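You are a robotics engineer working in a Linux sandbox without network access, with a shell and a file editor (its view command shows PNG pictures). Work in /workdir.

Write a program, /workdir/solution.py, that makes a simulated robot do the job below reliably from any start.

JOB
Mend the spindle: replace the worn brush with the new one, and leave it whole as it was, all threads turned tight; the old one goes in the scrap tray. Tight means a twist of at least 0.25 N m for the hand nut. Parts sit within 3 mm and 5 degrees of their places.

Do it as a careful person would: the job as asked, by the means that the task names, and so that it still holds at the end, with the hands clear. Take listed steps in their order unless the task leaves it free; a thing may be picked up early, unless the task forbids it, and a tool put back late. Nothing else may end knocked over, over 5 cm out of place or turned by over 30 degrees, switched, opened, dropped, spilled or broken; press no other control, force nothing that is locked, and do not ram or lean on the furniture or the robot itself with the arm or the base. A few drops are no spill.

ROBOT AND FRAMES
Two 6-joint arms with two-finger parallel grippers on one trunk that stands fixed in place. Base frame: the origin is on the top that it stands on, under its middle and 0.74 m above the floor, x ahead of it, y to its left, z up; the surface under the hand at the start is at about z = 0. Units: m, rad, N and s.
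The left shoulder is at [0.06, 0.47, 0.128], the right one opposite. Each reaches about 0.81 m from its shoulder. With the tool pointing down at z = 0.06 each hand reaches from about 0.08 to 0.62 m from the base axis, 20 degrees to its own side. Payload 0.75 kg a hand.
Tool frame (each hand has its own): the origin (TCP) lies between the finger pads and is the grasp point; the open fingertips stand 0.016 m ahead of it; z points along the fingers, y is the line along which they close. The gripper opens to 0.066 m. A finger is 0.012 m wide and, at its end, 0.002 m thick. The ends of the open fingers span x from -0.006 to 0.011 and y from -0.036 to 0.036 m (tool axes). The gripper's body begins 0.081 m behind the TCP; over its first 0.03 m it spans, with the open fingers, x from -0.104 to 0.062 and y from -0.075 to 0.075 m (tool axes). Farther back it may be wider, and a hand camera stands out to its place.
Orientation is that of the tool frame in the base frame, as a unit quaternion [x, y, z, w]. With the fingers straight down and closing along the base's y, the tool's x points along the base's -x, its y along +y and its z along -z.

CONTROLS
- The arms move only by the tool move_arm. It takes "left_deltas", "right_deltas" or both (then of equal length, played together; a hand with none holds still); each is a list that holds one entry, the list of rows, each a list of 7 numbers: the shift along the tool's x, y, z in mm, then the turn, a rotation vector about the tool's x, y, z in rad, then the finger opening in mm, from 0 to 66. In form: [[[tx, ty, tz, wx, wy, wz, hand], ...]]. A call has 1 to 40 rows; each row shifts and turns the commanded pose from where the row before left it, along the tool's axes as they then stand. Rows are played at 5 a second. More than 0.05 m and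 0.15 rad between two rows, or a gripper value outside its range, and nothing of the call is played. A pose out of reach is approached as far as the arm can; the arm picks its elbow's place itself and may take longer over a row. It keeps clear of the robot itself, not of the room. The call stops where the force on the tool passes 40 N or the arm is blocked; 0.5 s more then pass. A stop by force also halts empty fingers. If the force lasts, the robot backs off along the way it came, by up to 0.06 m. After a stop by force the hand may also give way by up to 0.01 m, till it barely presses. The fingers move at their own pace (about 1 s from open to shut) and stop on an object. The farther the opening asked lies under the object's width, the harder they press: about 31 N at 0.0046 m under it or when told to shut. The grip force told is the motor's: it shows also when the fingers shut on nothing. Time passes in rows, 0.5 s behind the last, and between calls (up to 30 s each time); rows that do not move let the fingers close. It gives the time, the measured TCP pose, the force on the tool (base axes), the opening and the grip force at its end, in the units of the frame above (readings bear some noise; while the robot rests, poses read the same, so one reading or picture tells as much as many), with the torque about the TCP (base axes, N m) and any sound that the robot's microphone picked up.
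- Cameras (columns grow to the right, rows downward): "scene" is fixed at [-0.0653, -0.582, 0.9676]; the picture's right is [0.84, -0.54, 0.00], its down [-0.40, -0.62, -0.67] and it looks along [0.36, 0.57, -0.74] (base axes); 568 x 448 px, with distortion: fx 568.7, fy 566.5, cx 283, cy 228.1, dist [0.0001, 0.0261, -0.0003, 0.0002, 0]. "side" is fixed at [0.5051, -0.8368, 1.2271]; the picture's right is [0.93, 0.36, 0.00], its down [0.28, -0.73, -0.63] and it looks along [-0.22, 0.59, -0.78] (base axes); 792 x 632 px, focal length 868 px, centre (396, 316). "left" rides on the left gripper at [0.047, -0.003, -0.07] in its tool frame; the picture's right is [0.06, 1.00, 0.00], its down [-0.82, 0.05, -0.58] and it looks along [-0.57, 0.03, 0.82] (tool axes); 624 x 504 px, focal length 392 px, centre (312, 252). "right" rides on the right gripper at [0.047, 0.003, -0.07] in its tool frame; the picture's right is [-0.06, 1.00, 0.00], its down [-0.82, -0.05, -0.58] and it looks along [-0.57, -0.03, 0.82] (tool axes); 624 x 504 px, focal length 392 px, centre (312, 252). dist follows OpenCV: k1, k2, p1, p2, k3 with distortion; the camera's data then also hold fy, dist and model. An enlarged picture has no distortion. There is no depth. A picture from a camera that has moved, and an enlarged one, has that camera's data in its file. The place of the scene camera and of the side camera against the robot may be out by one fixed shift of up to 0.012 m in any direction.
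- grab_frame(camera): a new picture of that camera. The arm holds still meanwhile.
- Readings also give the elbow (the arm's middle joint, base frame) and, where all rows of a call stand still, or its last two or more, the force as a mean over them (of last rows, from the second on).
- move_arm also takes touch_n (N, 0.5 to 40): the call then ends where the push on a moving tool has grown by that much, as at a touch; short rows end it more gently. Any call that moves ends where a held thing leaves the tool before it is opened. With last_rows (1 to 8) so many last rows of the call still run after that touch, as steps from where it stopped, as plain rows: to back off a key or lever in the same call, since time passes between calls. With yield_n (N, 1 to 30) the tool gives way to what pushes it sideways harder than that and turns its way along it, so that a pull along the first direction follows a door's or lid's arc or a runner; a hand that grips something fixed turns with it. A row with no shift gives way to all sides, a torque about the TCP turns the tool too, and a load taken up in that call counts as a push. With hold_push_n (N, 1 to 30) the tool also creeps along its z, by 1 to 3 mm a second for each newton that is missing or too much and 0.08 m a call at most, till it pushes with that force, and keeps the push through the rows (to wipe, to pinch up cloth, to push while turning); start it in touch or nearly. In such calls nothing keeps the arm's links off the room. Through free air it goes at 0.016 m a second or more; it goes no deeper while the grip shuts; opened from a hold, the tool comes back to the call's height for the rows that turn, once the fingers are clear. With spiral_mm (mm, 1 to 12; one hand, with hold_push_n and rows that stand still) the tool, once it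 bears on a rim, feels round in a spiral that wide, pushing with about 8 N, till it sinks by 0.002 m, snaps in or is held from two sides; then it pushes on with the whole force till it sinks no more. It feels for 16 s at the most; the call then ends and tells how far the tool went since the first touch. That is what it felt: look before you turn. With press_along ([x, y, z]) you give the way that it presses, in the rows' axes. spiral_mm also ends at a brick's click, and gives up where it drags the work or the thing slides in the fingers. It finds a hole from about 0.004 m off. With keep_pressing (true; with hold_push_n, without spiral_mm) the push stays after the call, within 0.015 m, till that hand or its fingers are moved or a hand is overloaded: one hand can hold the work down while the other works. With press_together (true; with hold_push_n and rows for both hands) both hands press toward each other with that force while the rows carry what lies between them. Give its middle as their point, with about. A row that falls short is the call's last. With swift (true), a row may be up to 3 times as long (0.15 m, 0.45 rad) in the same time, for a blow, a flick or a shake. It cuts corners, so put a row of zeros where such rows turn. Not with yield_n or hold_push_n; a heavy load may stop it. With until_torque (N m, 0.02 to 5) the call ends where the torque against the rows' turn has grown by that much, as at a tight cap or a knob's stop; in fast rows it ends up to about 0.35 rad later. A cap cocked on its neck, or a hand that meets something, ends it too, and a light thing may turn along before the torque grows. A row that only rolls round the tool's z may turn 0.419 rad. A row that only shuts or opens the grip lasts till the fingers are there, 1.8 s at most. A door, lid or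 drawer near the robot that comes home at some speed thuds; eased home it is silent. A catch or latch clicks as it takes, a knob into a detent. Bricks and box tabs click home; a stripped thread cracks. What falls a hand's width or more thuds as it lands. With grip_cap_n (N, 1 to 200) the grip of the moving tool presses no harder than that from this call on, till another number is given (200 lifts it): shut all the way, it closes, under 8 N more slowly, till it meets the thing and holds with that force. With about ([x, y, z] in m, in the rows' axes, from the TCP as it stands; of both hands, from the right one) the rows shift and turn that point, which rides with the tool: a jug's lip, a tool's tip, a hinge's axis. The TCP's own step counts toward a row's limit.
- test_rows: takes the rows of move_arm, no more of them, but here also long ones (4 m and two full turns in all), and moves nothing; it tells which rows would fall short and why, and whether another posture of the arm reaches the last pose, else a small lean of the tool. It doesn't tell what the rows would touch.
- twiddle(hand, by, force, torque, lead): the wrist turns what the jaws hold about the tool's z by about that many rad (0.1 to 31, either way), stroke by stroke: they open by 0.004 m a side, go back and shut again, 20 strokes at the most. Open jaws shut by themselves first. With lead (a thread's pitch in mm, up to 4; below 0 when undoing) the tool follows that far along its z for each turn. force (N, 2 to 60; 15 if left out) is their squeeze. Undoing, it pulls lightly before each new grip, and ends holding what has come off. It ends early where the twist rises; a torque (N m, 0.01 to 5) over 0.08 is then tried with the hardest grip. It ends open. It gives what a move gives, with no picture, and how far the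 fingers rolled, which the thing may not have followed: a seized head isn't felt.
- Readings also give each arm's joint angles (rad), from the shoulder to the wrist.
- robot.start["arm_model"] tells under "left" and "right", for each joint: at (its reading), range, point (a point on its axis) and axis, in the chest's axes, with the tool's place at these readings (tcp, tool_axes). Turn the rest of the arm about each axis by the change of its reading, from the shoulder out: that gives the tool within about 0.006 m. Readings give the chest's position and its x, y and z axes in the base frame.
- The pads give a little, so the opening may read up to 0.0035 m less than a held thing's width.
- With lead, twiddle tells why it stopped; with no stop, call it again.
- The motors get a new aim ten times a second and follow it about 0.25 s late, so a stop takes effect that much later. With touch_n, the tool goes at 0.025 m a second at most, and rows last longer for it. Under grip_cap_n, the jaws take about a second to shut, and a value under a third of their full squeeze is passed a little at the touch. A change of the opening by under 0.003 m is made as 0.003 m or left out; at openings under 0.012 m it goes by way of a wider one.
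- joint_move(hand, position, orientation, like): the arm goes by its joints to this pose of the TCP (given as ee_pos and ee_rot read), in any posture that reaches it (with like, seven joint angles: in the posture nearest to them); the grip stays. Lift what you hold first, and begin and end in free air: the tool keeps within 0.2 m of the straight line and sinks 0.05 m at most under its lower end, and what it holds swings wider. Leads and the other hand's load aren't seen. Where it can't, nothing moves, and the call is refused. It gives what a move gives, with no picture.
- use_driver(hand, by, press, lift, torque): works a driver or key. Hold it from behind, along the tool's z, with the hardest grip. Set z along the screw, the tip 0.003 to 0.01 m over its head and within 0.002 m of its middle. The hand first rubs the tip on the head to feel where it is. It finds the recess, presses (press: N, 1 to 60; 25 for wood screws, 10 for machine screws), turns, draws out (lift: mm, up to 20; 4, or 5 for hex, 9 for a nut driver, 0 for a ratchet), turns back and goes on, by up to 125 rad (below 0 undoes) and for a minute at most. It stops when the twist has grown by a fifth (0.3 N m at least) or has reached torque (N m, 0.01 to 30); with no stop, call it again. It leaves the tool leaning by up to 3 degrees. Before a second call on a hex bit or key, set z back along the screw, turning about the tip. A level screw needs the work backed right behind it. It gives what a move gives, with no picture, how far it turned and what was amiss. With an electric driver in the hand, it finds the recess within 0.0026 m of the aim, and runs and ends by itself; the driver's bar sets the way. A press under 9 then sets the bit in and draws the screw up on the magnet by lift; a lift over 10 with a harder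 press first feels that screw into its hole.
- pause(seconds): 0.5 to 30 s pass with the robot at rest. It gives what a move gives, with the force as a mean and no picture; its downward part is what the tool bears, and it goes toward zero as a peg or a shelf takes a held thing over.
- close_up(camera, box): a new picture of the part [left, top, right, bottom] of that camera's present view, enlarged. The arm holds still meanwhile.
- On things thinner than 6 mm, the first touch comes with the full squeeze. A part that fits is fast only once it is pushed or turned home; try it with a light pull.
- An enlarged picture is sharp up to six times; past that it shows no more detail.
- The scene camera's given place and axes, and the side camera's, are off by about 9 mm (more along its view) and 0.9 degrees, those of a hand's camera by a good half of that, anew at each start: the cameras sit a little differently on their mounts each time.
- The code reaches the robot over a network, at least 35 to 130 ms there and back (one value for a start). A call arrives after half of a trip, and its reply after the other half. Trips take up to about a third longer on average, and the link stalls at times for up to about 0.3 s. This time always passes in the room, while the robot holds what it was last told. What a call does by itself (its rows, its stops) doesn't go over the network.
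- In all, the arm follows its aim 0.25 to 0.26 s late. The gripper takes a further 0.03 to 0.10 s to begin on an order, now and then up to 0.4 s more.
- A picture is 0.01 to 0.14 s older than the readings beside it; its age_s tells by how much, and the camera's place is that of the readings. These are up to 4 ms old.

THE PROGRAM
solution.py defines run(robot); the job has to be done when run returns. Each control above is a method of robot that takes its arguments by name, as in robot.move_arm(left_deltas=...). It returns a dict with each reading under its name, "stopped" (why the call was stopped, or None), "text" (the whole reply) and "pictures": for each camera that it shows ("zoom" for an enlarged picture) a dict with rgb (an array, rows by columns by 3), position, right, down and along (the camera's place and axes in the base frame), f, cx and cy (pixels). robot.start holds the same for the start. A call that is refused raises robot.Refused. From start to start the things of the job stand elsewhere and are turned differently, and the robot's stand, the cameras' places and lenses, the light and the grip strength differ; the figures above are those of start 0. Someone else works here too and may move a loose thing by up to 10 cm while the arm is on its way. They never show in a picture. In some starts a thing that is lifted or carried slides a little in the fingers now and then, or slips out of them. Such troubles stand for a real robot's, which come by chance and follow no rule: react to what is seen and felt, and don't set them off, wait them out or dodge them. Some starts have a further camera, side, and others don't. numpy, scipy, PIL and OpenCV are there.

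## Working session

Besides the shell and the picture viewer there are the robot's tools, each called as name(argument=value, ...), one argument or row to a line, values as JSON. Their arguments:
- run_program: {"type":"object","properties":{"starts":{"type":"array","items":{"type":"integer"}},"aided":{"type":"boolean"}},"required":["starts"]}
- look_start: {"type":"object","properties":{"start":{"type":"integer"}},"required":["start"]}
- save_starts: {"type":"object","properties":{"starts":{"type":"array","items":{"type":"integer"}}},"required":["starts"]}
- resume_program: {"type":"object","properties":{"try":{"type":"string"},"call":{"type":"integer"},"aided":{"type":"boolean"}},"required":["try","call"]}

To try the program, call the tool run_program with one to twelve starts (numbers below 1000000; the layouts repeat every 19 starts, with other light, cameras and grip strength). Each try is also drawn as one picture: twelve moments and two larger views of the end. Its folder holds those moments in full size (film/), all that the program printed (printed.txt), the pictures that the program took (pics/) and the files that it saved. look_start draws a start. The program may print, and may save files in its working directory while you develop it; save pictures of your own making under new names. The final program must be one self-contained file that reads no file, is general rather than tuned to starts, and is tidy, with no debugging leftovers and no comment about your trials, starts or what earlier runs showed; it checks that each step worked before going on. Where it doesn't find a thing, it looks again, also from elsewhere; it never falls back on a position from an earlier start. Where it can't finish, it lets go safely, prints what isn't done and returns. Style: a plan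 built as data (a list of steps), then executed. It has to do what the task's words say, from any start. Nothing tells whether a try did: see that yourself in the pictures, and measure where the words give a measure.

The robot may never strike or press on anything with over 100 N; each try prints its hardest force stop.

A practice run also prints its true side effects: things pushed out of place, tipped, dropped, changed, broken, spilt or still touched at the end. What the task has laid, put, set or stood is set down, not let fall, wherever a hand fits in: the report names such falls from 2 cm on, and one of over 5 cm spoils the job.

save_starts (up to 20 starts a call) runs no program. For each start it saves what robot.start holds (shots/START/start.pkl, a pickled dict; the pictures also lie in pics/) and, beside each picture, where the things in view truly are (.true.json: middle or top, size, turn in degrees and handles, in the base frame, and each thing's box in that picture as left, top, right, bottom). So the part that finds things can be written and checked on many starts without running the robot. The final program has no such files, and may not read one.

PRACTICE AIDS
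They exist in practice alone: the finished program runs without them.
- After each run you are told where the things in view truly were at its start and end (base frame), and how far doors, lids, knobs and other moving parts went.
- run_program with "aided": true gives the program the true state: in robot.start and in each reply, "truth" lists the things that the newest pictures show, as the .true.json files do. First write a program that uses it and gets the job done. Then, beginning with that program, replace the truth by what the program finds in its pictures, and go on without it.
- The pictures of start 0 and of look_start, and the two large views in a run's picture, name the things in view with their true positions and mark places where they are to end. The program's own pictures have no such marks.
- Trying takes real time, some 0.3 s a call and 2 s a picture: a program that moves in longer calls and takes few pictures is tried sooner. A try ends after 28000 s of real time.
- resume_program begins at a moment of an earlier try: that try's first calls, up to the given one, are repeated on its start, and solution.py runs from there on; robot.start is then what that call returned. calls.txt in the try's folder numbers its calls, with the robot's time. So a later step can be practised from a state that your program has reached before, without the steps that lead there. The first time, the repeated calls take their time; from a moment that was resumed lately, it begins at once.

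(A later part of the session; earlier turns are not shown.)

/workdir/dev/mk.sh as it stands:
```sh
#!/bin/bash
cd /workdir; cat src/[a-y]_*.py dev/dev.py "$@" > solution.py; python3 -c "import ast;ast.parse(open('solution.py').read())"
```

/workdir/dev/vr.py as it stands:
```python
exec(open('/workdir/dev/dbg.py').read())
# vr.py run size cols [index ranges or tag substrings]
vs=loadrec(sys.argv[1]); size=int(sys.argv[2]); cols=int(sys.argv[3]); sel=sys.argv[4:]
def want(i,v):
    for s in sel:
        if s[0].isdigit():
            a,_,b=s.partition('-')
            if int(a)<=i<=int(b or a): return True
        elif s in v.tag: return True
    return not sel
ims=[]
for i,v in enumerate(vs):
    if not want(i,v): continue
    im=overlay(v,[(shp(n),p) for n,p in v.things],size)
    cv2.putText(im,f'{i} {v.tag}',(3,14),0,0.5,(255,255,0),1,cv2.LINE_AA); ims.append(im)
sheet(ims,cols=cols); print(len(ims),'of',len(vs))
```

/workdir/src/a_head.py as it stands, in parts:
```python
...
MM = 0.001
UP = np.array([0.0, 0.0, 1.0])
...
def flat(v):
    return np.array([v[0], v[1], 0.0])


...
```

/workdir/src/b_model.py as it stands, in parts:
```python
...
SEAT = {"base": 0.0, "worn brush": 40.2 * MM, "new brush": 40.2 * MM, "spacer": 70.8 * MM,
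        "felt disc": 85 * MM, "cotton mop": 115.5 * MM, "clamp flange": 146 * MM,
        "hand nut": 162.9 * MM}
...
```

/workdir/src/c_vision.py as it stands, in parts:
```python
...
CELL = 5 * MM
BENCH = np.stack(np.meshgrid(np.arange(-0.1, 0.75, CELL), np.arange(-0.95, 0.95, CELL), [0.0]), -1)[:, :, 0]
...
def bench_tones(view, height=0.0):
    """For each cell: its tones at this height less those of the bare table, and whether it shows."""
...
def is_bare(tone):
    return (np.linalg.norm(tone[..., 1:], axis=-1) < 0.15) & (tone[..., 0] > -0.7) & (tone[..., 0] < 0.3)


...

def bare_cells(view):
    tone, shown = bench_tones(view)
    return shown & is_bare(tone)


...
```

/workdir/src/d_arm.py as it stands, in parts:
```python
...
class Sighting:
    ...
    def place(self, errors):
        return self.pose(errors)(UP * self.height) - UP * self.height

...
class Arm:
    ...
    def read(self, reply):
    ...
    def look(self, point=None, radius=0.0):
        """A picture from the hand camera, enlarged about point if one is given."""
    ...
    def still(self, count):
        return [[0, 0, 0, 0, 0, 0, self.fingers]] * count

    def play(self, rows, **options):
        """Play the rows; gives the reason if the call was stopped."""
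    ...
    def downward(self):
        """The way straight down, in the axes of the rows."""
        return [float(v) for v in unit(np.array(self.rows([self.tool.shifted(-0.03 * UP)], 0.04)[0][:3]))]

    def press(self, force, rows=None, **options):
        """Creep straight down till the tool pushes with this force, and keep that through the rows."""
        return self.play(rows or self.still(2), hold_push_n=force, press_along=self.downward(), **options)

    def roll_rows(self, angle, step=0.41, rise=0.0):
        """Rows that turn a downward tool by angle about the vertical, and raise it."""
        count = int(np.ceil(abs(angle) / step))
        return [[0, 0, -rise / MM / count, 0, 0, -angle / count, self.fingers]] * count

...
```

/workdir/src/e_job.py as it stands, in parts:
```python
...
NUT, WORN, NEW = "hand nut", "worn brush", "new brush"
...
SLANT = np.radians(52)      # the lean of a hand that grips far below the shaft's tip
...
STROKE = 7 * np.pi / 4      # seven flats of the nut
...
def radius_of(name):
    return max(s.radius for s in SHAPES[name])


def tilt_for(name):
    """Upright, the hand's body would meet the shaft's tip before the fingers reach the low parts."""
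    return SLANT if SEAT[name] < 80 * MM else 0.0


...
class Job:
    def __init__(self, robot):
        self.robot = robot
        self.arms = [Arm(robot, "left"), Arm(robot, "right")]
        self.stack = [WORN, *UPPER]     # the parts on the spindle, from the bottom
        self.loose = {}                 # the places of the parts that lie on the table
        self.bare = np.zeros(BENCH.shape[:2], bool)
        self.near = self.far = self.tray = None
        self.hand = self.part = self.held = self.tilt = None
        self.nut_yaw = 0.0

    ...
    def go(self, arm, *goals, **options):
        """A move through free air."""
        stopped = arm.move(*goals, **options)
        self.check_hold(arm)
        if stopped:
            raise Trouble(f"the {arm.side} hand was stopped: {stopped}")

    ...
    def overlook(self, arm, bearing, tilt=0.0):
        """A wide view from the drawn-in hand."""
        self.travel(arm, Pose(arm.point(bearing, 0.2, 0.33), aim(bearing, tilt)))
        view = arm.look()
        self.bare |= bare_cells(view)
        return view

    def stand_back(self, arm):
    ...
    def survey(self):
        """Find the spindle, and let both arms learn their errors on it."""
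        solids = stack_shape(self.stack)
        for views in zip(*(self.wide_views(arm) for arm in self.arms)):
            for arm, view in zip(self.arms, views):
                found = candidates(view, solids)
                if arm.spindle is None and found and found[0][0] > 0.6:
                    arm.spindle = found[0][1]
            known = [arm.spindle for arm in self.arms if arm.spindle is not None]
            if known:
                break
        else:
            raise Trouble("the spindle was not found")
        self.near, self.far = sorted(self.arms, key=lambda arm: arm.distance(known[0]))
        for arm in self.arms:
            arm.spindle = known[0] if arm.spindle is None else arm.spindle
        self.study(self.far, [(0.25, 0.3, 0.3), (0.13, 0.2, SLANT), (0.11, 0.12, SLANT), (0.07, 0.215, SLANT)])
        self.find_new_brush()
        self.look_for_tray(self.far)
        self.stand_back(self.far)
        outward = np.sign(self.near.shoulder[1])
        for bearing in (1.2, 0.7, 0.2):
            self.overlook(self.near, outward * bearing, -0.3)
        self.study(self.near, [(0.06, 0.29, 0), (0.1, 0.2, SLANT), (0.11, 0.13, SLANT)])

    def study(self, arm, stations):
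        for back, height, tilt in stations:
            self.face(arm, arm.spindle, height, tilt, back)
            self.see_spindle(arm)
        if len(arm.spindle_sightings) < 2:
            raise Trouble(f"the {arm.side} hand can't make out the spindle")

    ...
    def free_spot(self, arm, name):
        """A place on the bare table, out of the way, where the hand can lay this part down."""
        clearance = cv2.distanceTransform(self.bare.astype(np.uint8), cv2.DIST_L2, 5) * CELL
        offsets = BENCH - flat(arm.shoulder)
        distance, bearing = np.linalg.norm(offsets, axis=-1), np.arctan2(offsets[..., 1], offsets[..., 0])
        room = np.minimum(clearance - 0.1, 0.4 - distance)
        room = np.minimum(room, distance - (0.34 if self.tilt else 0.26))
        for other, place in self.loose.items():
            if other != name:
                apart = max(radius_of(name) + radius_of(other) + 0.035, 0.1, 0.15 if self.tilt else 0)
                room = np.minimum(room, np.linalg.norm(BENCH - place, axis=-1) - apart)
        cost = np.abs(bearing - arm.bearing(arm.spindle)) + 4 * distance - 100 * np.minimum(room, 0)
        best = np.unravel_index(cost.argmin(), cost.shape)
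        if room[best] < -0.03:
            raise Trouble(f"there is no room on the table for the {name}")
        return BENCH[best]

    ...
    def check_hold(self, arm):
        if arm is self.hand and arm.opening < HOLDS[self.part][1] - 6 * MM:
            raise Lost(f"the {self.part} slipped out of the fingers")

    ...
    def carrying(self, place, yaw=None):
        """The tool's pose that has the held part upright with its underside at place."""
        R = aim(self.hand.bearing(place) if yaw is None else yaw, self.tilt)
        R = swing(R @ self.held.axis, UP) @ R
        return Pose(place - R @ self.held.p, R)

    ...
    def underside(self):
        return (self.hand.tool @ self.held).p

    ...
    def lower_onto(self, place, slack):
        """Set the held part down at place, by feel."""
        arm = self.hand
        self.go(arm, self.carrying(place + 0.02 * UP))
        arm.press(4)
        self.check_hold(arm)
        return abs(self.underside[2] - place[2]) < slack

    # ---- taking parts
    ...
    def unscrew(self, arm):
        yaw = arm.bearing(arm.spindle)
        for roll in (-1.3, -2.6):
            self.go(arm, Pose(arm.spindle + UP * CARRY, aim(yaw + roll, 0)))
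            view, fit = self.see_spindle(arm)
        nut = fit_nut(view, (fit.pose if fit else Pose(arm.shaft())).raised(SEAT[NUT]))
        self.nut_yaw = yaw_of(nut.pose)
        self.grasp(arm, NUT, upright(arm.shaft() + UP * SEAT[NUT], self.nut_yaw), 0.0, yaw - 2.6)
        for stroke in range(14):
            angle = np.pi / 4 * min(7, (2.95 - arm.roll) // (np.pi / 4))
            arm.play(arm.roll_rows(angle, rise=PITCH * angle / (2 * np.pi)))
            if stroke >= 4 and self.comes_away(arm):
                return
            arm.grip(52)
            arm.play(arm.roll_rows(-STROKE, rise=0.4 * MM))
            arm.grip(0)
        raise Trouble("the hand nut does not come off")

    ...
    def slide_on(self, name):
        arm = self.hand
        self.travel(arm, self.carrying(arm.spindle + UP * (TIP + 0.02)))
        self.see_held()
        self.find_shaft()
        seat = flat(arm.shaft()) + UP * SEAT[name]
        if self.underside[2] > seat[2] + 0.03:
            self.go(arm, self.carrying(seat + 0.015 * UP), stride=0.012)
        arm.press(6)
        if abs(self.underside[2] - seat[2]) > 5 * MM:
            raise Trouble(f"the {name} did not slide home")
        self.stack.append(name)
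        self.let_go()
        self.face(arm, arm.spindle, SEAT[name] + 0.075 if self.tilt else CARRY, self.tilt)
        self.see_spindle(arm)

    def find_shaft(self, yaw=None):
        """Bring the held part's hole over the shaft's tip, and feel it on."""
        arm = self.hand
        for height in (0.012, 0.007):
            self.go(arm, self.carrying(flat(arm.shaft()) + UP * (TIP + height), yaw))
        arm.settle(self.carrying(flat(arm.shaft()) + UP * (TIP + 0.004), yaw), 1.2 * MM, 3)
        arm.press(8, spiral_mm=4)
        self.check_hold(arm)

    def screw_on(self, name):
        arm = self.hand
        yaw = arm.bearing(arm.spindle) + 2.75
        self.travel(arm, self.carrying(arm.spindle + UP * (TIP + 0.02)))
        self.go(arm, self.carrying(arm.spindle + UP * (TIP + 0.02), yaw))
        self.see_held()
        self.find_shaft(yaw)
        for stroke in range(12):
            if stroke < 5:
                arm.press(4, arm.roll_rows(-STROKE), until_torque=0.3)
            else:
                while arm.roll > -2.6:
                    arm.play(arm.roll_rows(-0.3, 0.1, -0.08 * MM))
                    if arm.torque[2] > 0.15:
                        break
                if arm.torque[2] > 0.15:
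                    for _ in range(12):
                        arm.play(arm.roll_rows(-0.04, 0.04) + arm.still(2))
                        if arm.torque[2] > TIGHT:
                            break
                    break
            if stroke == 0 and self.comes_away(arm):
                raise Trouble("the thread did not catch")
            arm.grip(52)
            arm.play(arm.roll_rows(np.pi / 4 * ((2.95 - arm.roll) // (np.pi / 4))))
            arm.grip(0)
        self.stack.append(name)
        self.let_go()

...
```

run_program(
  starts=[0,3,15],
)

```text
start 0: the program ran to its end; ended at 141 s after 80 calls; force stops 0; side effects: bf nut is still touched; picture: runs/009_start0/film.png
truly, at the start (base frame, m): new brush middle [0.178, -0.146, 0.016], turned 81.0 degrees; felt disc middle [0.28, 0.2, 0.1], turned -90.0 degrees; cotton mop middle [0.28, 0.2, 0.131], turned -90.0 degrees; clamp flange middle [0.28, 0.2, 0.155], turned -90.0 degrees; hand nut middle [0.28, 0.2, 0.174], turned -90.0 degrees; worn brush middle [0.28, 0.2, 0.056], turned -90.0 degrees; scrap tray top [0.44, -0.175, 0.004], turned -90.0 degrees; leaflet middle [0.546, 0.352, 0.133], turned -78.0 degrees
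truly, at the end (base frame, m): new brush middle [0.178, -0.146, 0.016], turned 81.0 degrees; felt disc middle [0.28, 0.2, 0.101], turned -90.0 degrees; cotton mop middle [0.28, 0.2, 0.132], turned -90.0 degrees; clamp flange middle [0.28, 0.2, 0.156], turned -90.0 degrees; hand nut middle [0.291, 0.347, 0.029], turned 173.0 degrees; worn brush middle [0.28, 0.2, 0.056], turned -90.0 degrees; scrap tray top [0.44, -0.175, 0.004], turned -90.0 degrees; leaflet middle [0.546, 0.352, 0.133], turned -78.0 degrees; scrap tray middle [0.44, -0.175, 0.013], turned -90.0 degrees
FAILED take off the hand nut Trouble('the hand nut did not come to rest on the table')

start 3: the program ran to its end; ended at 153 s after 85 calls; force stops 0; side effects: bf nut is still touched; bf flange is still touched; picture: runs/009_start3/film.png
truly, at the start (base frame, m): new brush middle [0.285, -0.194, 0.016], turned 135.0 degrees; felt disc middle [0.28, 0.15, 0.1], turned -90.0 degrees; cotton mop middle [0.28, 0.15, 0.131], turned -90.0 degrees; clamp flange middle [0.28, 0.15, 0.155], turned -90.0 degrees; hand nut middle [0.28, 0.15, 0.174], turned -90.0 degrees; worn brush middle [0.28, 0.15, 0.056], turned -90.0 degrees; scrap tray top [0.316, -0.014, 0.004], turned -75.0 degrees; scrap tray middle [0.316, -0.014, 0.013], turned -75.0 degrees; leaflet middle [0.592, 0.16, 0.133], turned -96.0 degrees
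truly, at the end (base frame, m): new brush middle [0.285, -0.194, 0.016], turned 135.0 degrees; felt disc middle [0.28, 0.15, 0.101], turned -90.0 degrees; cotton mop middle [0.28, 0.15, 0.132], turned -90.0 degrees; clamp flange middle [0.28, 0.15, 0.156], turned -92.0 degrees; hand nut middle [0.229, 0.262, 0.03], turned 84.0 degrees; worn brush middle [0.28, 0.15, 0.056], turned -90.0 degrees; scrap tray top [0.316, -0.014, 0.004], turned -75.0 degrees; scrap tray middle [0.316, -0.014, 0.013], turned -75.0 degrees; leaflet middle [0.592, 0.16, 0.133], turned -96.0 degrees
FAILED take off the hand nut Trouble('the hand nut did not come to rest on the table')

start 15: the program ran to its end; ended at 155 s after 86 calls; force stops 0; side effects: bf nut is still touched; picture: runs/009_start15/film.png
truly, at the start (base frame, m): new brush middle [0.315, 0.025, 0.016], turned -98.0 degrees; felt disc middle [0.23, 0.1, 0.1], turned -90.0 degrees; cotton mop middle [0.23, 0.1, 0.131], turned -90.0 degrees; clamp flange middle [0.23, 0.1, 0.155], turned -90.0 degrees; hand nut middle [0.23, 0.1, 0.174], turned -90.0 degrees; worn brush middle [0.23, 0.1, 0.056], turned -90.0 degrees; scrap tray top [0.39, -0.275, 0.004], turned -90.0 degrees; leaflet middle [0.492, 0.23, 0.133], turned -88.0 degrees; scrap tray middle [0.39, -0.275, 0.013], turned -90.0 degrees
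truly, at the end (base frame, m): new brush middle [0.315, 0.025, 0.016], turned -98.0 degrees; felt disc middle [0.23, 0.1, 0.101], turned -90.0 degrees; cotton mop middle [0.23, 0.1, 0.132], turned -90.0 degrees; clamp flange middle [0.23, 0.1, 0.156], turned -90.0 degrees; hand nut middle [0.231, 0.277, 0.028], turned 110.0 degrees; worn brush middle [0.23, 0.1, 0.056], turned -90.0 degrees; scrap tray top [0.39, -0.275, 0.004], turned -90.0 degrees; leaflet middle [0.492, 0.23, 0.133], turned -88.0 degrees; scrap tray middle [0.39, -0.275, 0.013], turned -90.0 degrees
FAILED take off the hand nut Trouble('the hand nut did not come to rest on the table')
```

```bash
cd /workdir && grep -v "unscrew\|  R go\|  L go " runs/009_start3/log.txt | cut -c1-330 | head -40; tail -22 runs/009_start15/log.txt | cut -c1-400; tail -5 runs/009_start15/calls.txt | cut -c1-600
```

```text
== 0 find the things (call 0)
  #0 see_spindle share=0.84 n=654 p=[286.7 152.4   9. ] d=[-21.4  -4.5   9. ] lean=[ 0.27 -1.08] sp=[0.1 0.2 0.2 0.1 0.1]
  #1 see_spindle share=0.89 n=685 p=[273.7 151.2  -0.5] d=[-15.8   5.2  -0.5] lean=[ 1.6  -0.58] sp=[0.1 0.1 0.1 0.1 0.1]
  #2 see_spindle share=0.79 n=548 p=[276.3 149.7  -2.6] d=[ 1.  -0.7 -2.6] lean=[0.02 0.18] sp=[0.1 0.1 0.  0.1 0.1]
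  #3 see_spindle share=0.88 n=486 p=[275.3 151.    1.3] d=[-0.5  1.2  1.3] lean=[ 0.01 -0.03] sp=[0.1 0.1 0.1 0.1 0.1]
  #4 see_loose share=0.90 n=180 p=[ 281.5 -194.3    6. ] d=[-0.9 -4.2  6. ] lean=[-1.1  -0.56] sp=[0.3 0.4 1.  0.6 0.6]
  #5 see_spindle share=0.87 n=492 p=[280.4 120.6   8.3] d=[-6.7 -2.   8.3] lean=[-1.41  3.99] sp=[0.1 0.1 0.2 0.1 0.1]
  #6 see_spindle share=0.87 n=546 p=[267.2 151.4  -2.3] d=[-3.6  1.9 -2.3] lean=[2.74 1.36] sp=[0.1 0.1 0.1 0.1 0.1]
  #7 see_spindle share=0.82 n=657 p=[281.1 154.9  -2.5] d=[ 4.7  1.4 -2.5] lean=[ 0.24 -0.07] sp=[0.1 0.1 0.  0.1 0.1]
== 1 take off the hand nut (call 33)
  L go@S                   t=57 p=[-14.   16.8 228.6] F=[-2.  3. -3.] Tz=0.01 o=65.9 q=[0.05 1.54 0.17] 
  #8 see_spindle share=0.88 n=451 p=[279.3 152.7  -1.2] d=[-0.2 -1.3 -1.2] lean=[-0.33  0.08] sp=[0.  0.  0.1 0.1 0.1]
  L go@S                   t=60 p=[  0.3   0.5 232.3] F=[-3.  5. -3.] Tz=0.00 o=65.9 q=[ 0.04  1.56 -1.13] 
  #9 see_spindle share=0.95 n=331 p=[277.1 155.6  -0.7] d=[-1.8  1.2 -0.7] lean=[ 0.17 -0.38] sp=[0.1 0.1 0.1 0.1 0.1]
  L go@S                   t=64 p=[  1.1  -1.1 232.4] F=[-0.  0.  0.] Tz=0.01 o=65.9 q=[ 0.04  1.56 -2.43] 
  #10 see_spindle share=0.97 n=337 p=[279.5 156.1  -0.6] d=[ 0.5  1.4 -0.6] lean=[-0.2  -0.45] sp=[0.1 0.1 0.1 0.1 0.1]
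  #11 fit_nut share=0.98 n=158 p=[278.8 154.8 162.3] d=[-0.1  0.  -0.1] lean=[-0.09 -0.54] sp=[0.1 0.1 0.3 0.5 0.4]
  #12 fit_nut share=0.98 n=158 p=[278.8 154.8 162.2] d=[-0.1  0.  -0.1] lean=[-0.08 -0.54] sp=[0.1 0.1 0.3 0.5 0.4]
  #13 fit_nut share=0.98 n=157 p=[278.8 154.8 162.2] d=[-0.1  0.  -0.1] lean=[-0.09 -0.55] sp=[0.1 0.1 0.3 0.5 0.5]
  L go@S                   t=65 p=[ -0.   -0.1 209.2] F=[ 2. -3.  2.] Tz=0.01 o=65.9 q=[ 0.03  1.49 -2.41] 
  L go@S                   t=66 p=[  0.7  -1.  192.7] F=[ 2. -3.  2.] Tz=-0.02 o=65.9 q=[ 0.03  1.42 -2.4 ] 
  L go@S                   t=66 p=[  0.   -0.4 183.4] F=[ 1. -2.  1.] Tz=0.00 o=65.9 q=[ 0.03  1.39 -2.4 ] 
  L grasp grip@S           t=68 p=[ -1.1  -0.7 182.8] F=[ 1. -1.  3.] Tz=-0.04 o=38.4 q=[ 0.03  1.39 -2.4 ] 
  L comes_away@S           t=109 p=[ -1.   -0.6 189.4] F=[  3.  -2. -18.] Tz=-0.02 o=41.0 q=[0.03 1.43 2.43] 
  L comes_away@S           t=110 p=[ -1.   -0.6 189.2] F=[ 4. -3.  5.] Tz=-0.05 o=41.0 q=[0.03 1.42 2.43] 
  L comes_away@S           t=120 p=[ -0.9   0.2 188.3] F=[  5.  -5. -22.] Tz=-0.01 o=40.6 q=[0.03 1.42 2.43] 
  L comes_away@S           t=121 p=[ -0.8   0.3 188.2] F=[ 3. -4. -0.] Tz=0.00 o=40.6 q=[0.03 1.42 2.43] 
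  L comes_away@S           t=132 p=[ -0.8   0.2 189.9] F=[  4.  -5. -24.] Tz=0.00 o=40.6 q=[0.03 1.43 2.44] 
  L comes_away@S           t=133 p=[ -0.7   0.2 189.8] F=[ 4. -6. -2.] Tz=-0.04 o=40.6 q=[0.03 1.43 2.44] 
  L comes_away@S           t=143 p=[ -1.4   1.1 196.7] F=[-0. -1. -2.] Tz=-0.01 o=40.6 q=[0.03 1.46 2.44] 
  L comes_away@S           t=144 p=[ -1.7   2.  207.2] F=[ 1. -0. -2.] Tz=0.03 o=40.6 q=[0.03 1.49 2.44] 
  L go@S                   t=145 p=[ -0.7   0.9 215.9] F=[ 1. -2. -2.] Tz=-0.01 o=40.6 q=[0.04 1.5  2.61] 
  #14 see_held share=1.00 n=131 p=[278.  155.  198.2] d=[-0.2  0.   2.6] lean=[0.18 0.78] sp=[0.1 0.1 0.2 0.5 0.5]
  L press                  t=153 p=[222.1 264.6  36.1] F=[1. 3. 5.] Tz=0.31 o=40.3 q=[0.02 0.79 0.24] 
       
== FAILED Traceback (most recent call last):
  File "solution.py", line 1301, in run
    log(f'== {k} {what} (call {robot.n})'); STATES[k]=(robot.n,state(job)); step(job,*args)
                                                                            ~~~~^^^^^^^^^^^
  File "solution.py", line 1202, in bring
  L unscrew@S              t=142 p=[  1.   -0.1 189.1] F=[ 1. -3. -0.] Tz=-0.01 o=37.8 q=[-0.03  1.54  2.43] 
  L comes_away@S           t=143 p=[  0.4   1.  196.8] F=[-1.  0. -2.] Tz=-0.02 o=37.8 q=[-0.03  1.58  2.43] 
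  L comes_away@S           t=144 p=[  0.5   0.5 207. ] F=[-1.  2. -3.] Tz=-0.01 o=37.8 q=[-0.03  1.61  2.43] 
  L go@S                   t=145 p=[  1.1  -1.  211.6] F=[ 1. -2. -0.] Tz=0.00 o=37.8 q=[-0.03  1.6   2.47] 
  #14 see_held share=0.96 n=103 p=[233.   96.8 195.3] d=[0.1 0.5 1.4] lean=[0.2  0.67] sp=[0.1 0.1 0.2 0.5 0.6]
  L go                     t=153 p=[234.3 270.6  65.2] F=[ 0. -1.  1.] Tz=0.00 o=37.8 q=[-0.01  0.96  0.01] 
  L go                     t=154 p=[234.2 275.2  35.7] F=[ 1. -0.  2.] Tz=0.04 o=37.8 q=[-0.02  0.88  0.02] 
  L press                  t=155 p=[234.3 275.1  32.3] F=[ 0. -1.  2.] Tz=0.05 o=37.8 q=[-0.02  0.87  0.02] 
       
== FAILED Traceback (most recent call last):
  File "solution.py", line 1301, in run
    log(f'== {k} {what} (call {robot.n})'); STATES[k]=(robot.n,state(job)); step(job,*args)
                                                                            ~~~~^^^^^^^^^^^
  File "solution.py", line 1202, in bring
    put(self, name)
    ~~~^^^^^^^^^^^^
  File "solution.py", line 1133, in lay_aside
    raise Trouble(f"the {name} did not come to rest on the table")
<run_path>.Trouble: the hand nut did not come to rest on the table

errors left [-0.    0.06 -0.01  1.64 -1.54 -0.57  0.12 -0.06 -0.01 -0.04 -0.02  0.14 -0.32  2.25 -0.49  0.19  0.03] [0.23 0.1  0.  ]
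errors right [-0.    0.43  0.3  -0.65 -2.   -1.36 -0.72 -0.52  0.05  0.   -0.09 -0.31  0.01  1.45  0.77  0.42 -0.07] [0.23 0.1  0.  ]
82 145.1 s move_arm
83 145.2 s close_up
84 153.2 s move_arm
85 154.0 s move_arm
86 155.0 s move_arm
```

```bash
cd /workdir && python3 - <<'EOF'
s=open('src/d_arm.py').read()
s=s.replace('''    def press(self, force, rows=None, **options):
        """Creep straight down till the tool pushes with this force, and keep that through the rows."""
        return self.play(rows or self.still(2), hold_push_n=force, press_along=self.downward(), **options)''','''    def press(self, force, rows, **options):
        """Through the rows, creep straight down till the tool pushes with this force."""
        return self.play(rows, hold_push_n=force, press_along=self.downward(), **options)''')
open('src/d_arm.py','w').write(s)
s=open('src/c_vision.py').read()
s=s.replace('''def bare_cells(view):
    tone, shown = bench_tones(view)
    return shown & is_bare(tone)
''','''def is_white(tone):
    return (tone[..., 0] > 0.3) & (tone[..., 1] < -0.15)


def clearance(blocked):
    """For each cell, how far it is to the nearest patch of blocked cells."""
    patches = cv2.morphologyEx(blocked.astype(np.uint8), cv2.MORPH_OPEN, np.ones((2, 2), np.uint8))
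    return np.minimum(cv2.distanceTransform(1 - patches, cv2.DIST_L2, 5) * CELL, 1.0)
''')
open('src/c_vision.py','w').write(s)
s=open('src/e_job.py').read()
s=s.replace("    return SLANT if SEAT[name] < 80 * MM else 0.0","    return SLANT if name in (WORN, NEW) else np.radians(42) if name == \"spacer\" else 0.0")
s=s.replace("        self.bare = np.zeros(BENCH.shape[:2], bool)\n","        self.bare, self.white = np.zeros((2, *BENCH.shape[:2]), bool)\n")
s=s.replace('''        view = arm.look()
        self.bare |= bare_cells(view)
        return view
''','''        return arm.look()
''')
s=s.replace('''        outward = np.sign(self.near.shoulder[1])
        for bearing in (1.2, 0.7, 0.2):
            self.overlook(self.near, outward * bearing, -0.3)
        self.study(self.near, [(0.06, 0.29, 0), (0.1, 0.2, SLANT), (0.11, 0.13, SLANT)])
''','''        self.study(self.near, [(0.06, 0.29, 0), (0.1, 0.2, tilt_for("spacer")), (0.11, 0.14, tilt_for("spacer"))])
        self.map_table(self.near, np.sign(self.near.shoulder[1]) * np.array([-0.4, 0.1, 0.6, 1.1]))

    def map_table(self, arm, bearings):
        """Note where the table is bare, and where something white, like the leaflet, stands."""
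        for bearing in bearings:
            tone, shown = bench_tones(self.overlook(arm, bearing, -0.2))
            self.bare |= shown & is_bare(tone)
            self.white |= shown & is_white(tone)
''')
a=s.index("        clearance = cv2.distanceTransform"); b=s.index("        for other, place in self.loose.items():")
s=s[:a]+'''        offsets = BENCH - flat(arm.shoulder)
        distance, bearing = np.linalg.norm(offsets, axis=-1), np.arctan2(offsets[..., 1], offsets[..., 0])
        room = np.min([clearance(~self.bare) - radius_of(name) - 0.05, clearance(self.white & ~self.bare) - 0.14,
                       np.linalg.norm(BENCH - arm.spindle, axis=-1) - 0.21,
                       distance - (0.32 if self.tilt else 0.24), 0.45 - distance], 0)
'''+s[b:]
s=s.replace('''        self.go(arm, self.carrying(place + 0.02 * UP))
        arm.press(4)
        self.check_hold(arm)
        return abs(self.underside[2] - place[2]) < slack
''','''        self.go(arm, self.carrying(place + 0.015 * UP))
        self.bear_down(4, place[2] - slack)
        return abs(self.underside[2] - place[2]) < slack

    def bear_down(self, force, lowest):
        """Let the held part sink till something bears it, or till its underside is at lowest."""
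        arm, rows = self.hand, 8
        for _ in range(6):
            before = self.underside[2]
            arm.press(force, arm.still(rows))
            self.check_hold(arm)
            if before - self.underside[2] < 1.5 * MM or self.underside[2] < lowest:
                return
            rows = 5
''')
s=s.replace("        arm.press(6)\n","        self.bear_down(6, seat[2] - 0.01)\n").replace("arm.press(8, spiral_mm=4)","arm.press(8, arm.still(3), spiral_mm=4)")
s=s.replace("            angle = np.pi / 4 * min(7, (2.95 - arm.roll) // (np.pi / 4))\n","            angle = 2.8 - arm.roll\n")
s=s.replace("                arm.press(4, arm.roll_rows(-STROKE), until_torque=0.3)","                arm.press(4, arm.roll_rows(-2.8 - arm.roll), until_torque=0.3)")
s=s.replace("arm.play(arm.roll_rows(np.pi / 4 * ((2.95 - arm.roll) // (np.pi / 4))))","arm.play(arm.roll_rows(STROKE))")
s=s.replace("while arm.roll > -2.6:","while arm.roll > -2.55:")
open('src/e_job.py','w').write(s)
EOF
dev/mk.sh dev/e7.py
```

```text
(no output)
```

run_program(
  starts=[0,3,15],
)

```text
start 0: the program ran to its end; ended at 338 s after 186 calls; force stops 1, the hardest at 44 N; side effects: bf brush is still touched; picture: runs/010_start0/film.png
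truly, at the start (base frame, m): new brush middle [0.178, -0.146, 0.016], turned 81.0 degrees; felt disc middle [0.28, 0.2, 0.1], turned -90.0 degrees; cotton mop middle [0.28, 0.2, 0.131], turned -90.0 degrees; clamp flange middle [0.28, 0.2, 0.155], turned -90.0 degrees; hand nut middle [0.28, 0.2, 0.174], turned -90.0 degrees; worn brush middle [0.28, 0.2, 0.056], turned -90.0 degrees; scrap tray top [0.44, -0.175, 0.004], turned -90.0 degrees; leaflet middle [0.546, 0.352, 0.133], turned -78.0 degrees
truly, at the end (base frame, m): new brush middle [0.285, 0.214, 0.194], turned 96.0 degrees; spacer middle [0.275, 0.798, 0.007], turned 26.0 degrees; felt disc middle [0.358, 0.673, 0.016], turned -3.0 degrees; cotton mop middle [0.219, 0.657, 0.016], turned 11.0 degrees; clamp flange middle [0.285, 0.562, 0.009], turned -16.0 degrees; hand nut middle [0.296, 0.413, 0.011], turned -173.0 degrees; worn brush middle [0.452, -0.162, 0.02], turned -119.0 degrees; scrap tray top [0.44, -0.175, 0.004], turned -90.0 degrees; leaflet middle [0.546, 0.352, 0.133], turned -78.0 degrees
FAILED put on the new brush Trouble('the right hand was stopped: stopped in row 9 (right hand): the force on the tool passed its limit at 44 N (the readings are from after the stop); the commanded pose is now the measured one')

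start 3: the program ran to its end; ended at 140 s after 81 calls; force stops 0; side effects: none; picture: runs/010_start3/film.png
truly, at the start (base frame, m): new brush middle [0.285, -0.194, 0.016], turned 135.0 degrees; felt disc middle [0.28, 0.15, 0.1], turned -90.0 degrees; cotton mop middle [0.28, 0.15, 0.131], turned -90.0 degrees; clamp flange middle [0.28, 0.15, 0.155], turned -90.0 degrees; hand nut middle [0.28, 0.15, 0.174], turned -90.0 degrees; worn brush middle [0.28, 0.15, 0.056], turned -90.0 degrees; scrap tray top [0.316, -0.014, 0.004], turned -75.0 degrees; scrap tray middle [0.316, -0.014, 0.013], turned -75.0 degrees; leaflet middle [0.592, 0.16, 0.133], turned -96.0 degrees
truly, at the end (base frame, m): new brush middle [0.285, -0.194, 0.016], turned 135.0 degrees; felt disc middle [0.28, 0.15, 0.101], turned -90.0 degrees; cotton mop middle [0.28, 0.15, 0.132], turned -90.0 degrees; clamp flange middle [0.28, 0.15, 0.156], turned -90.0 degrees; hand nut middle [0.19, 0.134, 0.02], turned -149.0 degrees; worn brush middle [0.28, 0.15, 0.056], turned -90.0 degrees; scrap tray top [0.316, -0.014, 0.004], turned -75.0 degrees; scrap tray middle [0.316, -0.014, 0.013], turned -75.0 degrees; leaflet middle [0.592, 0.16, 0.133], turned -96.0 degrees
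FAILED take off the hand nut Lost('the hand nut slipped out of the fingers')

start 15: the program ran to its end; ended at 263 s after 145 calls; force stops 0; side effects: bf spacer is still touched; picture: runs/010_start15/film.png
truly, at the start (base frame, m): new brush middle [0.315, 0.025, 0.016], turned -98.0 degrees; felt disc middle [0.23, 0.1, 0.1], turned -90.0 degrees; cotton mop middle [0.23, 0.1, 0.131], turned -90.0 degrees; clamp flange middle [0.23, 0.1, 0.155], turned -90.0 degrees; hand nut middle [0.23, 0.1, 0.174], turned -90.0 degrees; worn brush middle [0.23, 0.1, 0.056], turned -90.0 degrees; scrap tray top [0.39, -0.275, 0.004], turned -90.0 degrees; leaflet middle [0.492, 0.23, 0.133], turned -88.0 degrees; scrap tray middle [0.39, -0.275, 0.013], turned -90.0 degrees
truly, at the end (base frame, m): new brush middle [0.315, 0.025, 0.016], turned -98.0 degrees; spacer middle [0.358, 0.719, 0.032], turned 19.0 degrees; felt disc middle [0.393, 0.577, 0.016], turned -5.0 degrees; cotton mop middle [0.235, 0.632, 0.016], turned 20.0 degrees; clamp flange middle [0.289, 0.526, 0.009], turned -7.0 degrees; hand nut middle [0.235, 0.312, 0.011], turned 163.0 degrees; worn brush middle [0.229, 0.1, 0.056], turned -89.0 degrees; scrap tray top [0.39, -0.275, 0.004], turned -90.0 degrees; scrap tray middle [0.39, -0.275, 0.013], turned -90.0 degrees
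FAILED take off the spacer Trouble('the spacer did not come to rest on the table')
```

```bash
cd /workdir && sed -n '/== 2 take/,$p' runs/010_start0/log.txt | grep -v "^ *$" | cut -c1-150 | sed 's/ sp=.*//; s/ Tz=[-0-9.]*//' | awk '/== 3/{s=1} /== 5/{s=0} !s' | head -120
```

```text
== 2 take off the clamp flange (call 88)
  L go@S                   t=155 p=[-14.   18.7 232.9] F=[-2.  3. -2.] o=65.9 q=[-0.04  1.59 -0.04] 
  #15 see_spindle share=0.76 n=412 p=[278.6 195.9   0. ] d=[ 0.3 -0.4  0. ] lean=[0.13 0.05]
  L go@S                   t=156 p=[  2.1  -4.4 198.3] F=[ 0. -0.  3.] o=65.9 q=[-0.03  1.47 -0.05] 
  L go@S                   t=157 p=[  1.6  -2.  178.5] F=[-1. -1.  2.] o=65.9 q=[-0.03  1.42 -0.05] 
  L go@S                   t=158 p=[  2.7  -1.8 169.3] F=[ 1. -1.  1.] o=65.9 q=[-0.03  1.39 -0.05] 
  L grasp settle@S         t=159 p=[  2.1  -1.7 167.2] F=[ 1. -0.  2.] o=65.9 q=[-0.03  1.39 -0.05] 
  L grasp grip@S           t=160 p=[  2.1  -2.1 167.1] F=[-0.  0.  2.] o=30.8 q=[-0.02  1.38 -0.04] 
  L go@S                   t=161 p=[  1.4  -1.8 204.8] F=[ 0. -0. -2.] o=30.8 q=[-0.02  1.54 -0.04] 
  #16 see_held share=0.80 n=145 p=[278.4 197.1 182.6] d=[ 0.7  0.2 -1.2] lean=[ 1.18 -1.04]
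  L go                     t=166 p=[290.6 556.9  65. ] F=[ 0. -0.  1.] o=30.8 q=[ 0.01  0.99 -0.06] 
  L go                     t=167 p=[288.8 560.3  37.1] F=[0. 1. 2.] o=30.8 q=[-0.01  0.88 -0.05] 
  L press                  t=169 p=[288.7 560.4  27. ] F=[0. 0. 2.] o=30.8 q=[-0.02  0.84 -0.04] 
  L press                  t=171 p=[289.  560.1  21.2] F=[-0.  0.  2.] o=30.8 q=[-0.02  0.81 -0.04] 
  L press                  t=172 p=[289.  560.2  21.2] F=[ 0. -0.  6.] o=30.8 q=[-0.02  0.81 -0.04] 
  L let_go grip            t=174 p=[288.1 560.6  20.2] F=[1. 1. 2.] o=65.8 q=[-0.02  0.81 -0.04] 
  L go                     t=174 p=[284.  558.2  38.7] F=[ 0.  0. -3.] o=65.8 q=[-0.02  0.91 -0.02] 
== 5 take off the spacer (call 135)
  L go                     t=235 p=[217.8 275.8 145.8] F=[-1. -0.  2.] o=65.9 q=[-0.11  0.56  0.01] 
  #21 see_spindle share=0.95 n=247 p=[278.3 196.6  -0.1] d=[ 0.2  0.4 -0.1] lean=[-0.4  0.4]
  L go@S                   t=237 p=[ -5.6   8.4 108. ] F=[-1.  2. -0.] o=65.9 q=[ 0.03  0.26 -0.12] 
  L go@S                   t=237 p=[  0.2   0.6 103.3] F=[0. 0. 2.] o=65.9 q=[-0.01  0.19 -0.08] 
  L go@S                   t=238 p=[-2.2  2.7 93.5] F=[1. 1. 2.] o=65.9 q=[-0.    0.16 -0.07] 
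  L grasp settle@S         t=239 p=[-3.4  3.  89.3] F=[1. 0. 2.] o=65.9 q=[ 0.    0.15 -0.09] 
  L grasp grip@S           t=240 p=[-3.6  3.1 88.8] F=[0. 0. 3.] o=39.0 q=[-0.02  0.14 -0.07] 
  L go@S                   t=242 p=[ -5.2   5.5 199.6] F=[ 1. -1. -3.] o=38.2 q=[ 0.    0.64 -0.1 ] 
  #22 see_held share=0.97 n=120 p=[278.  196.7 180.2] d=[ 2.6 -2.4 -1.1] lean=[-0.05 -0.01]
  L go                     t=250 p=[273.6 782.4  59. ] F=[-1.  0.  1.] o=38.2 q=[ 0.16  0.1  -0.21] 
  L go                     t=251 p=[272.8 788.6  33.8] F=[-1.  1.  1.] o=38.2 q=[ 0.16 -0.05 -0.22] 
  L press                  t=253 p=[275.3 789.6  19.7] F=[0. 0. 2.] o=38.2 q=[-0.   -0.13 -0.07] 
  L press                  t=254 p=[275.3 789.9  19.7] F=[ 0. -0.  5.] o=38.0 q=[ 0.   -0.13 -0.07] 
  L let_go grip            t=256 p=[275.  789.1  18.4] F=[ 0. -0.  3.] o=66.0 q=[ 0.03 -0.12 -0.1 ] 
  L go                     t=257 p=[270.5 785.   33.1] F=[-0.  0. -3.] o=66.0 q=[-0.   -0.01 -0.07] 
== 6 put the worn brush in the scrap tray (call 150)
  L go                     t=260 p=[169.4 634.2 329.8] F=[-1.  0. -3.] o=66.0 q=[-0.03  1.94 -0.05] 
  R go                     t=268 p=[244.9 104.1 115. ] F=[0. 1. 2.] o=66.0 q=[-0.03  0.23 -0.01] 
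  #23 see_spindle share=0.82 n=172 p=[277.5 199.3   0.6] d=[-1.3 -3.   0.6] lean=[ 0.02 -0.29]
  R go@S                   t=270 p=[-2.5 -6.3 93.1] F=[-3. -7. -0.] o=66.0 q=[ 0.01  0.44 -0.05] 
  R go@S                   t=270 p=[ 0.1 -4.3 91.1] F=[0. 1. 3.] o=66.0 q=[-0.01  0.41 -0.02] 
  R go@S                   t=271 p=[-0.7 -5.4 75.6] F=[-1. -2.  1.] o=66.0 q=[ 0.    0.37 -0.04] 
  R grasp grip@S           t=273 p=[-0.5 -6.  73.4] F=[-2. -5.  1.] o=34.4 q=[ 0.01  0.37 -0.04] 
  R go@S                   t=276 p=[ -1.   -3.2 201. ] F=[-1. -3. -5.] o=34.4 q=[ 0.    0.83 -0.03] 
  #24 see_held share=0.85 n=118 p=[277.1 197.9 168.4] d=[-1.2 -3.5  0.8] lean=[0.39 0.74]
  R go                     t=282 p=[ 444.8 -166.7  112. ] F=[1. 0. 1.] o=34.4 q=[ 0.41  0.03 -0.42] 
  R go                     t=283 p=[ 444.8 -167.3  109.5] F=[ 2. -0.  0.] o=34.4 q=[ 0.48  0.02 -0.49] 
  R press                  t=285 p=[ 444.2 -165.7   85.5] F=[1. 0. 1.] o=34.4 q=[-0.31 -0.07  0.3 ] 
  R press                  t=287 p=[ 445.  -166.5   70.8] F=[1. 1. 1.] o=34.4 q=[-0.19 -0.12  0.18] 
  R press                  t=288 p=[ 445.2 -167.1   56.7] F=[1. 0. 2.] o=34.4 q=[-0.13 -0.17  0.12] 
  R press                  t=290 p=[ 444.3 -166.3   42.2] F=[1. 0. 2.] o=34.4 q=[-0.09 -0.21  0.09] 
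  R press                  t=291 p=[ 445.3 -165.1   41.1] F=[-0. -0.  5.] o=34.4 q=[-0.09 -0.23  0.08] 
  R let_go grip            t=293 p=[ 445.7 -165.5   41.1] F=[ 1. -0. -1.] o=66.0 q=[-0.08 -0.23  0.06] 
  R go                     t=294 p=[ 440.9 -168.9   49.1] F=[-0.  0. -4.] o=66.0 q=[-0.02 -0.14  0.02] 
  R go                     t=298 p=[ 213.6 -347.   331.3] F=[ 0.  0. -3.] o=66.0 q=[-0.02  1.96  0.03] 
== 7 put on the new brush (call 169)
  R go                     t=304 p=[ 148.3 -238.7   99.4] F=[-0.  0.  2.] o=66.0 q=[ 0.02  0.1  -0.08] 
  #25 see_loose share=0.92 n=198 p=[ 177.2 -148.3    1. ] d=[-1.9 -2.4  1. ] lean=[-0.2   0.01]
  R go                     t=305 p=[ 172.6 -159.7   56. ] F=[-2. -3.  1.] o=66.0 q=[ 0.   -0.29 -0.01] 
  R go                     t=306 p=[ 175.7 -150.7   46.3] F=[-2. -2.  2.] o=66.0 q=[-0.   -0.37 -0.02] 
  R go                     t=307 p=[ 177.  -147.7   41.3] F=[0. 0. 2.] o=66.0 q=[-0.01 -0.42 -0.02] 
  R grasp settle           t=308 p=[ 176.7 -152.2   34.8] F=[1. 0. 3.] o=66.0 q=[ 0.01 -0.45 -0.03] 
  R grasp grip             t=309 p=[ 176.6 -152.6   34. ] F=[1. 1. 2.] o=36.2 q=[ 0.02 -0.45 -0.03] 
  R go                     t=310 p=[ 172.9 -158.    65. ] F=[-0.  0. -5.] o=36.2 q=[-0.02 -0.23 -0.01] 
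  #26 see_held share=0.77 n=128 p=[ 171.6 -160.2   32.2] d=[-2.2 -4.6  1.1] lean=[0.64 1.68]
  R go@S                   t=314 p=[  6.1   2.3 239.3] F=[-1. -2.  0.] o=36.2 q=[-0.    0.91 -0.04] 
  #27 see_held share=0.74 n=120 p=[283.8 200.6 206.5] d=[ 0.6 -1.   0.2] lean=[-0.18  0.19]
  R go@S                   t=315 p=[  3.3   5.1 213.8] F=[ 4. 12.  4.] o=36.2 q=[-0.01  0.83 -0.03] 
  R go@S                   t=316 p=[  0.9   4.  213.6] F=[ 4. 12.  2.] o=36.2 q=[ 0.    0.81 -0.03] 
  R find_shaft settle@S    t=317 p=[ -0.3   3.4 216.5] F=[ 4. 13.  1.] o=36.2 q=[ 0.01  0.79 -0.04] 
  R find_shaft settle@S    t=318 p=[  0.2   3.2 216.3] F=[ 2.  2. -2.] o=36.2 q=[ 0.    0.79 -0.04] 
  R press@S                t=336 p=[  1.8   4.4 213. ] F=[1. 3. 8.] o=34.3 q=[-0.01  0.63 -0.02] 
       the right tool went since the first touch: [0.0009, -0.0004, -0.0005]
  R go@S                   t=338 p=[  4.8  11.6 208.7] F=[-1. -2.  1.] o=34.3 q=[ 0.03  0.45 -0.05] stopped in row 9 (right hand): the force 
== FAILED =(robot.n,state(job)); step(job,*args)
                                                                            ~~~~^^^^^^^^^^^
  File "solution.py", line 1220, in bring
    put(self, name)
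    ~~~^^^^^^^^^^^^
  File "solution.py", line 1171, in slide_on
    self.go(arm, self.carrying(seat + 0.015 * UP), stride=0.012)
    ~~~~~~~^^^^^^^^^^^^^^^^^^^^^^^^^^^^^^^^^^^^^^^^^^^^^^^^^^^^^
  File "solution.py", line 873, in go
    raise Trouble(f"the {arm.side} hand was stopped: {stopped}")
<run_path>.Trouble: the right hand was stopped: stopped in row 9 (right hand): the force on the tool passed its limit at 44 N (the readings are from a
errors left [-0.01  0.05  0.09  1.55 -0.34  2.86  0.08  0.04 -0.03 -0.03 -0.01  0.37 -0.61  2.68 -0.65  1.06 -0.16] [0.28 0.2  0.  ]
errors right [-0.01  0.08  0.24  1.24 -1.52  0.34 -0.07  0.12 -0.22  0.07 -0.03  0.02  0.02  1.4   0.04 -0.17  0.02] [0.28 0.2  0.  ]
```

```bash
cd /workdir && grep -B8 "== FAILED" runs/010_start3/log.txt | cut -c1-300; grep -B8 "== FAILED" runs/010_start15/log.txt | cut -c1-200; python3 dev/vr.py 010_start0 330 5 14-40
```

```text
  L unscrew grip@S         t=130 p=[ -0.4  -0.3 188. ] F=[ 2. -4.  1.] Tz=0.06 o=38.1 q=[ 0.04  1.42 -2.7 ] 
  L unscrew@S              t=133 p=[ -0.3   0.1 189.3] F=[ 1. -4.  2.] Tz=-0.03 o=38.1 q=[0.04 1.43 2.79] 
  L comes_away@S           t=134 p=[ -0.4   0.9 195.5] F=[ 1. -0. -2.] Tz=0.03 o=38.1 q=[0.03 1.45 2.8 ] 
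  L comes_away@S           t=135 p=[ -0.1   2.8 203.3] F=[-1.  0. -4.] Tz=0.00 o=38.1 q=[0.03 1.49 2.8 ] 
  L go@S                   t=136 p=[  2.    0.1 212.9] F=[ 2. -0. -4.] Tz=-0.02 o=38.1 q=[0.04 1.5  2.95] 
  #14 see_held share=0.99 n=107 p=[276.6 154.3 196.3] d=[0.2 0.2 2.3] lean=[-0.33 -0.08] sp=[0.1 0.1 0.2 0.5 0.6]
  L go                     t=140 p=[211.  278.9 251.5] F=[ 0.  0. -1.] Tz=-0.01 o=0.0 q=[0.04 1.58 2.62] stopped in row 11 (left hand): the held thing left the tool; the commanded pose is now the measured one
       heard: thud | stopped in row 11 (left hand): the held thing left the tool; the commanded pose is now the measured one
== FAILED tate(job)); step(job,*args)
  L go@S                   t=253 p=[ -2.4   4.3 196.5] F=[ 2. -7. -7.] Tz=-0.03 o=36.4 q=[ 0.01  0.61 -0.04] 
  #22 see_held share=0.97 n=117 p=[232.3  97.2 178.4] d=[ 0.9 -1.1 -0.9] lean=[ 0.41 -1.  ] sp=[0.2 0.4 0.2 0.3 0.4]
  L go                     t=260 p=[361.1 711.9  58.4] F=[0. 1. 1.] Tz=-0.03 o=36.4 q=[ 0.24  0.09 -0.24] 
  L go                     t=261 p=[360.9 713.5  47.1] F=[-0.  1.  0.] Tz=-0.03 o=36.4 q=[ 0.37  0.03 -0.36] 
  L press                  t=263 p=[361.  714.2  43.5] F=[-0.  1.  1.] Tz=0.01 o=36.4 q=[ 0.43  0.01 -0.42] 
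       
  L press                  t=263 p=[361.  714.2  43.5] F=[0. 1. 1.] Tz=0.00 o=36.4 q=[ 0.43  0.01 -0.42] 
       
== FAILED Traceback (most recent call last):
14 of 28
```

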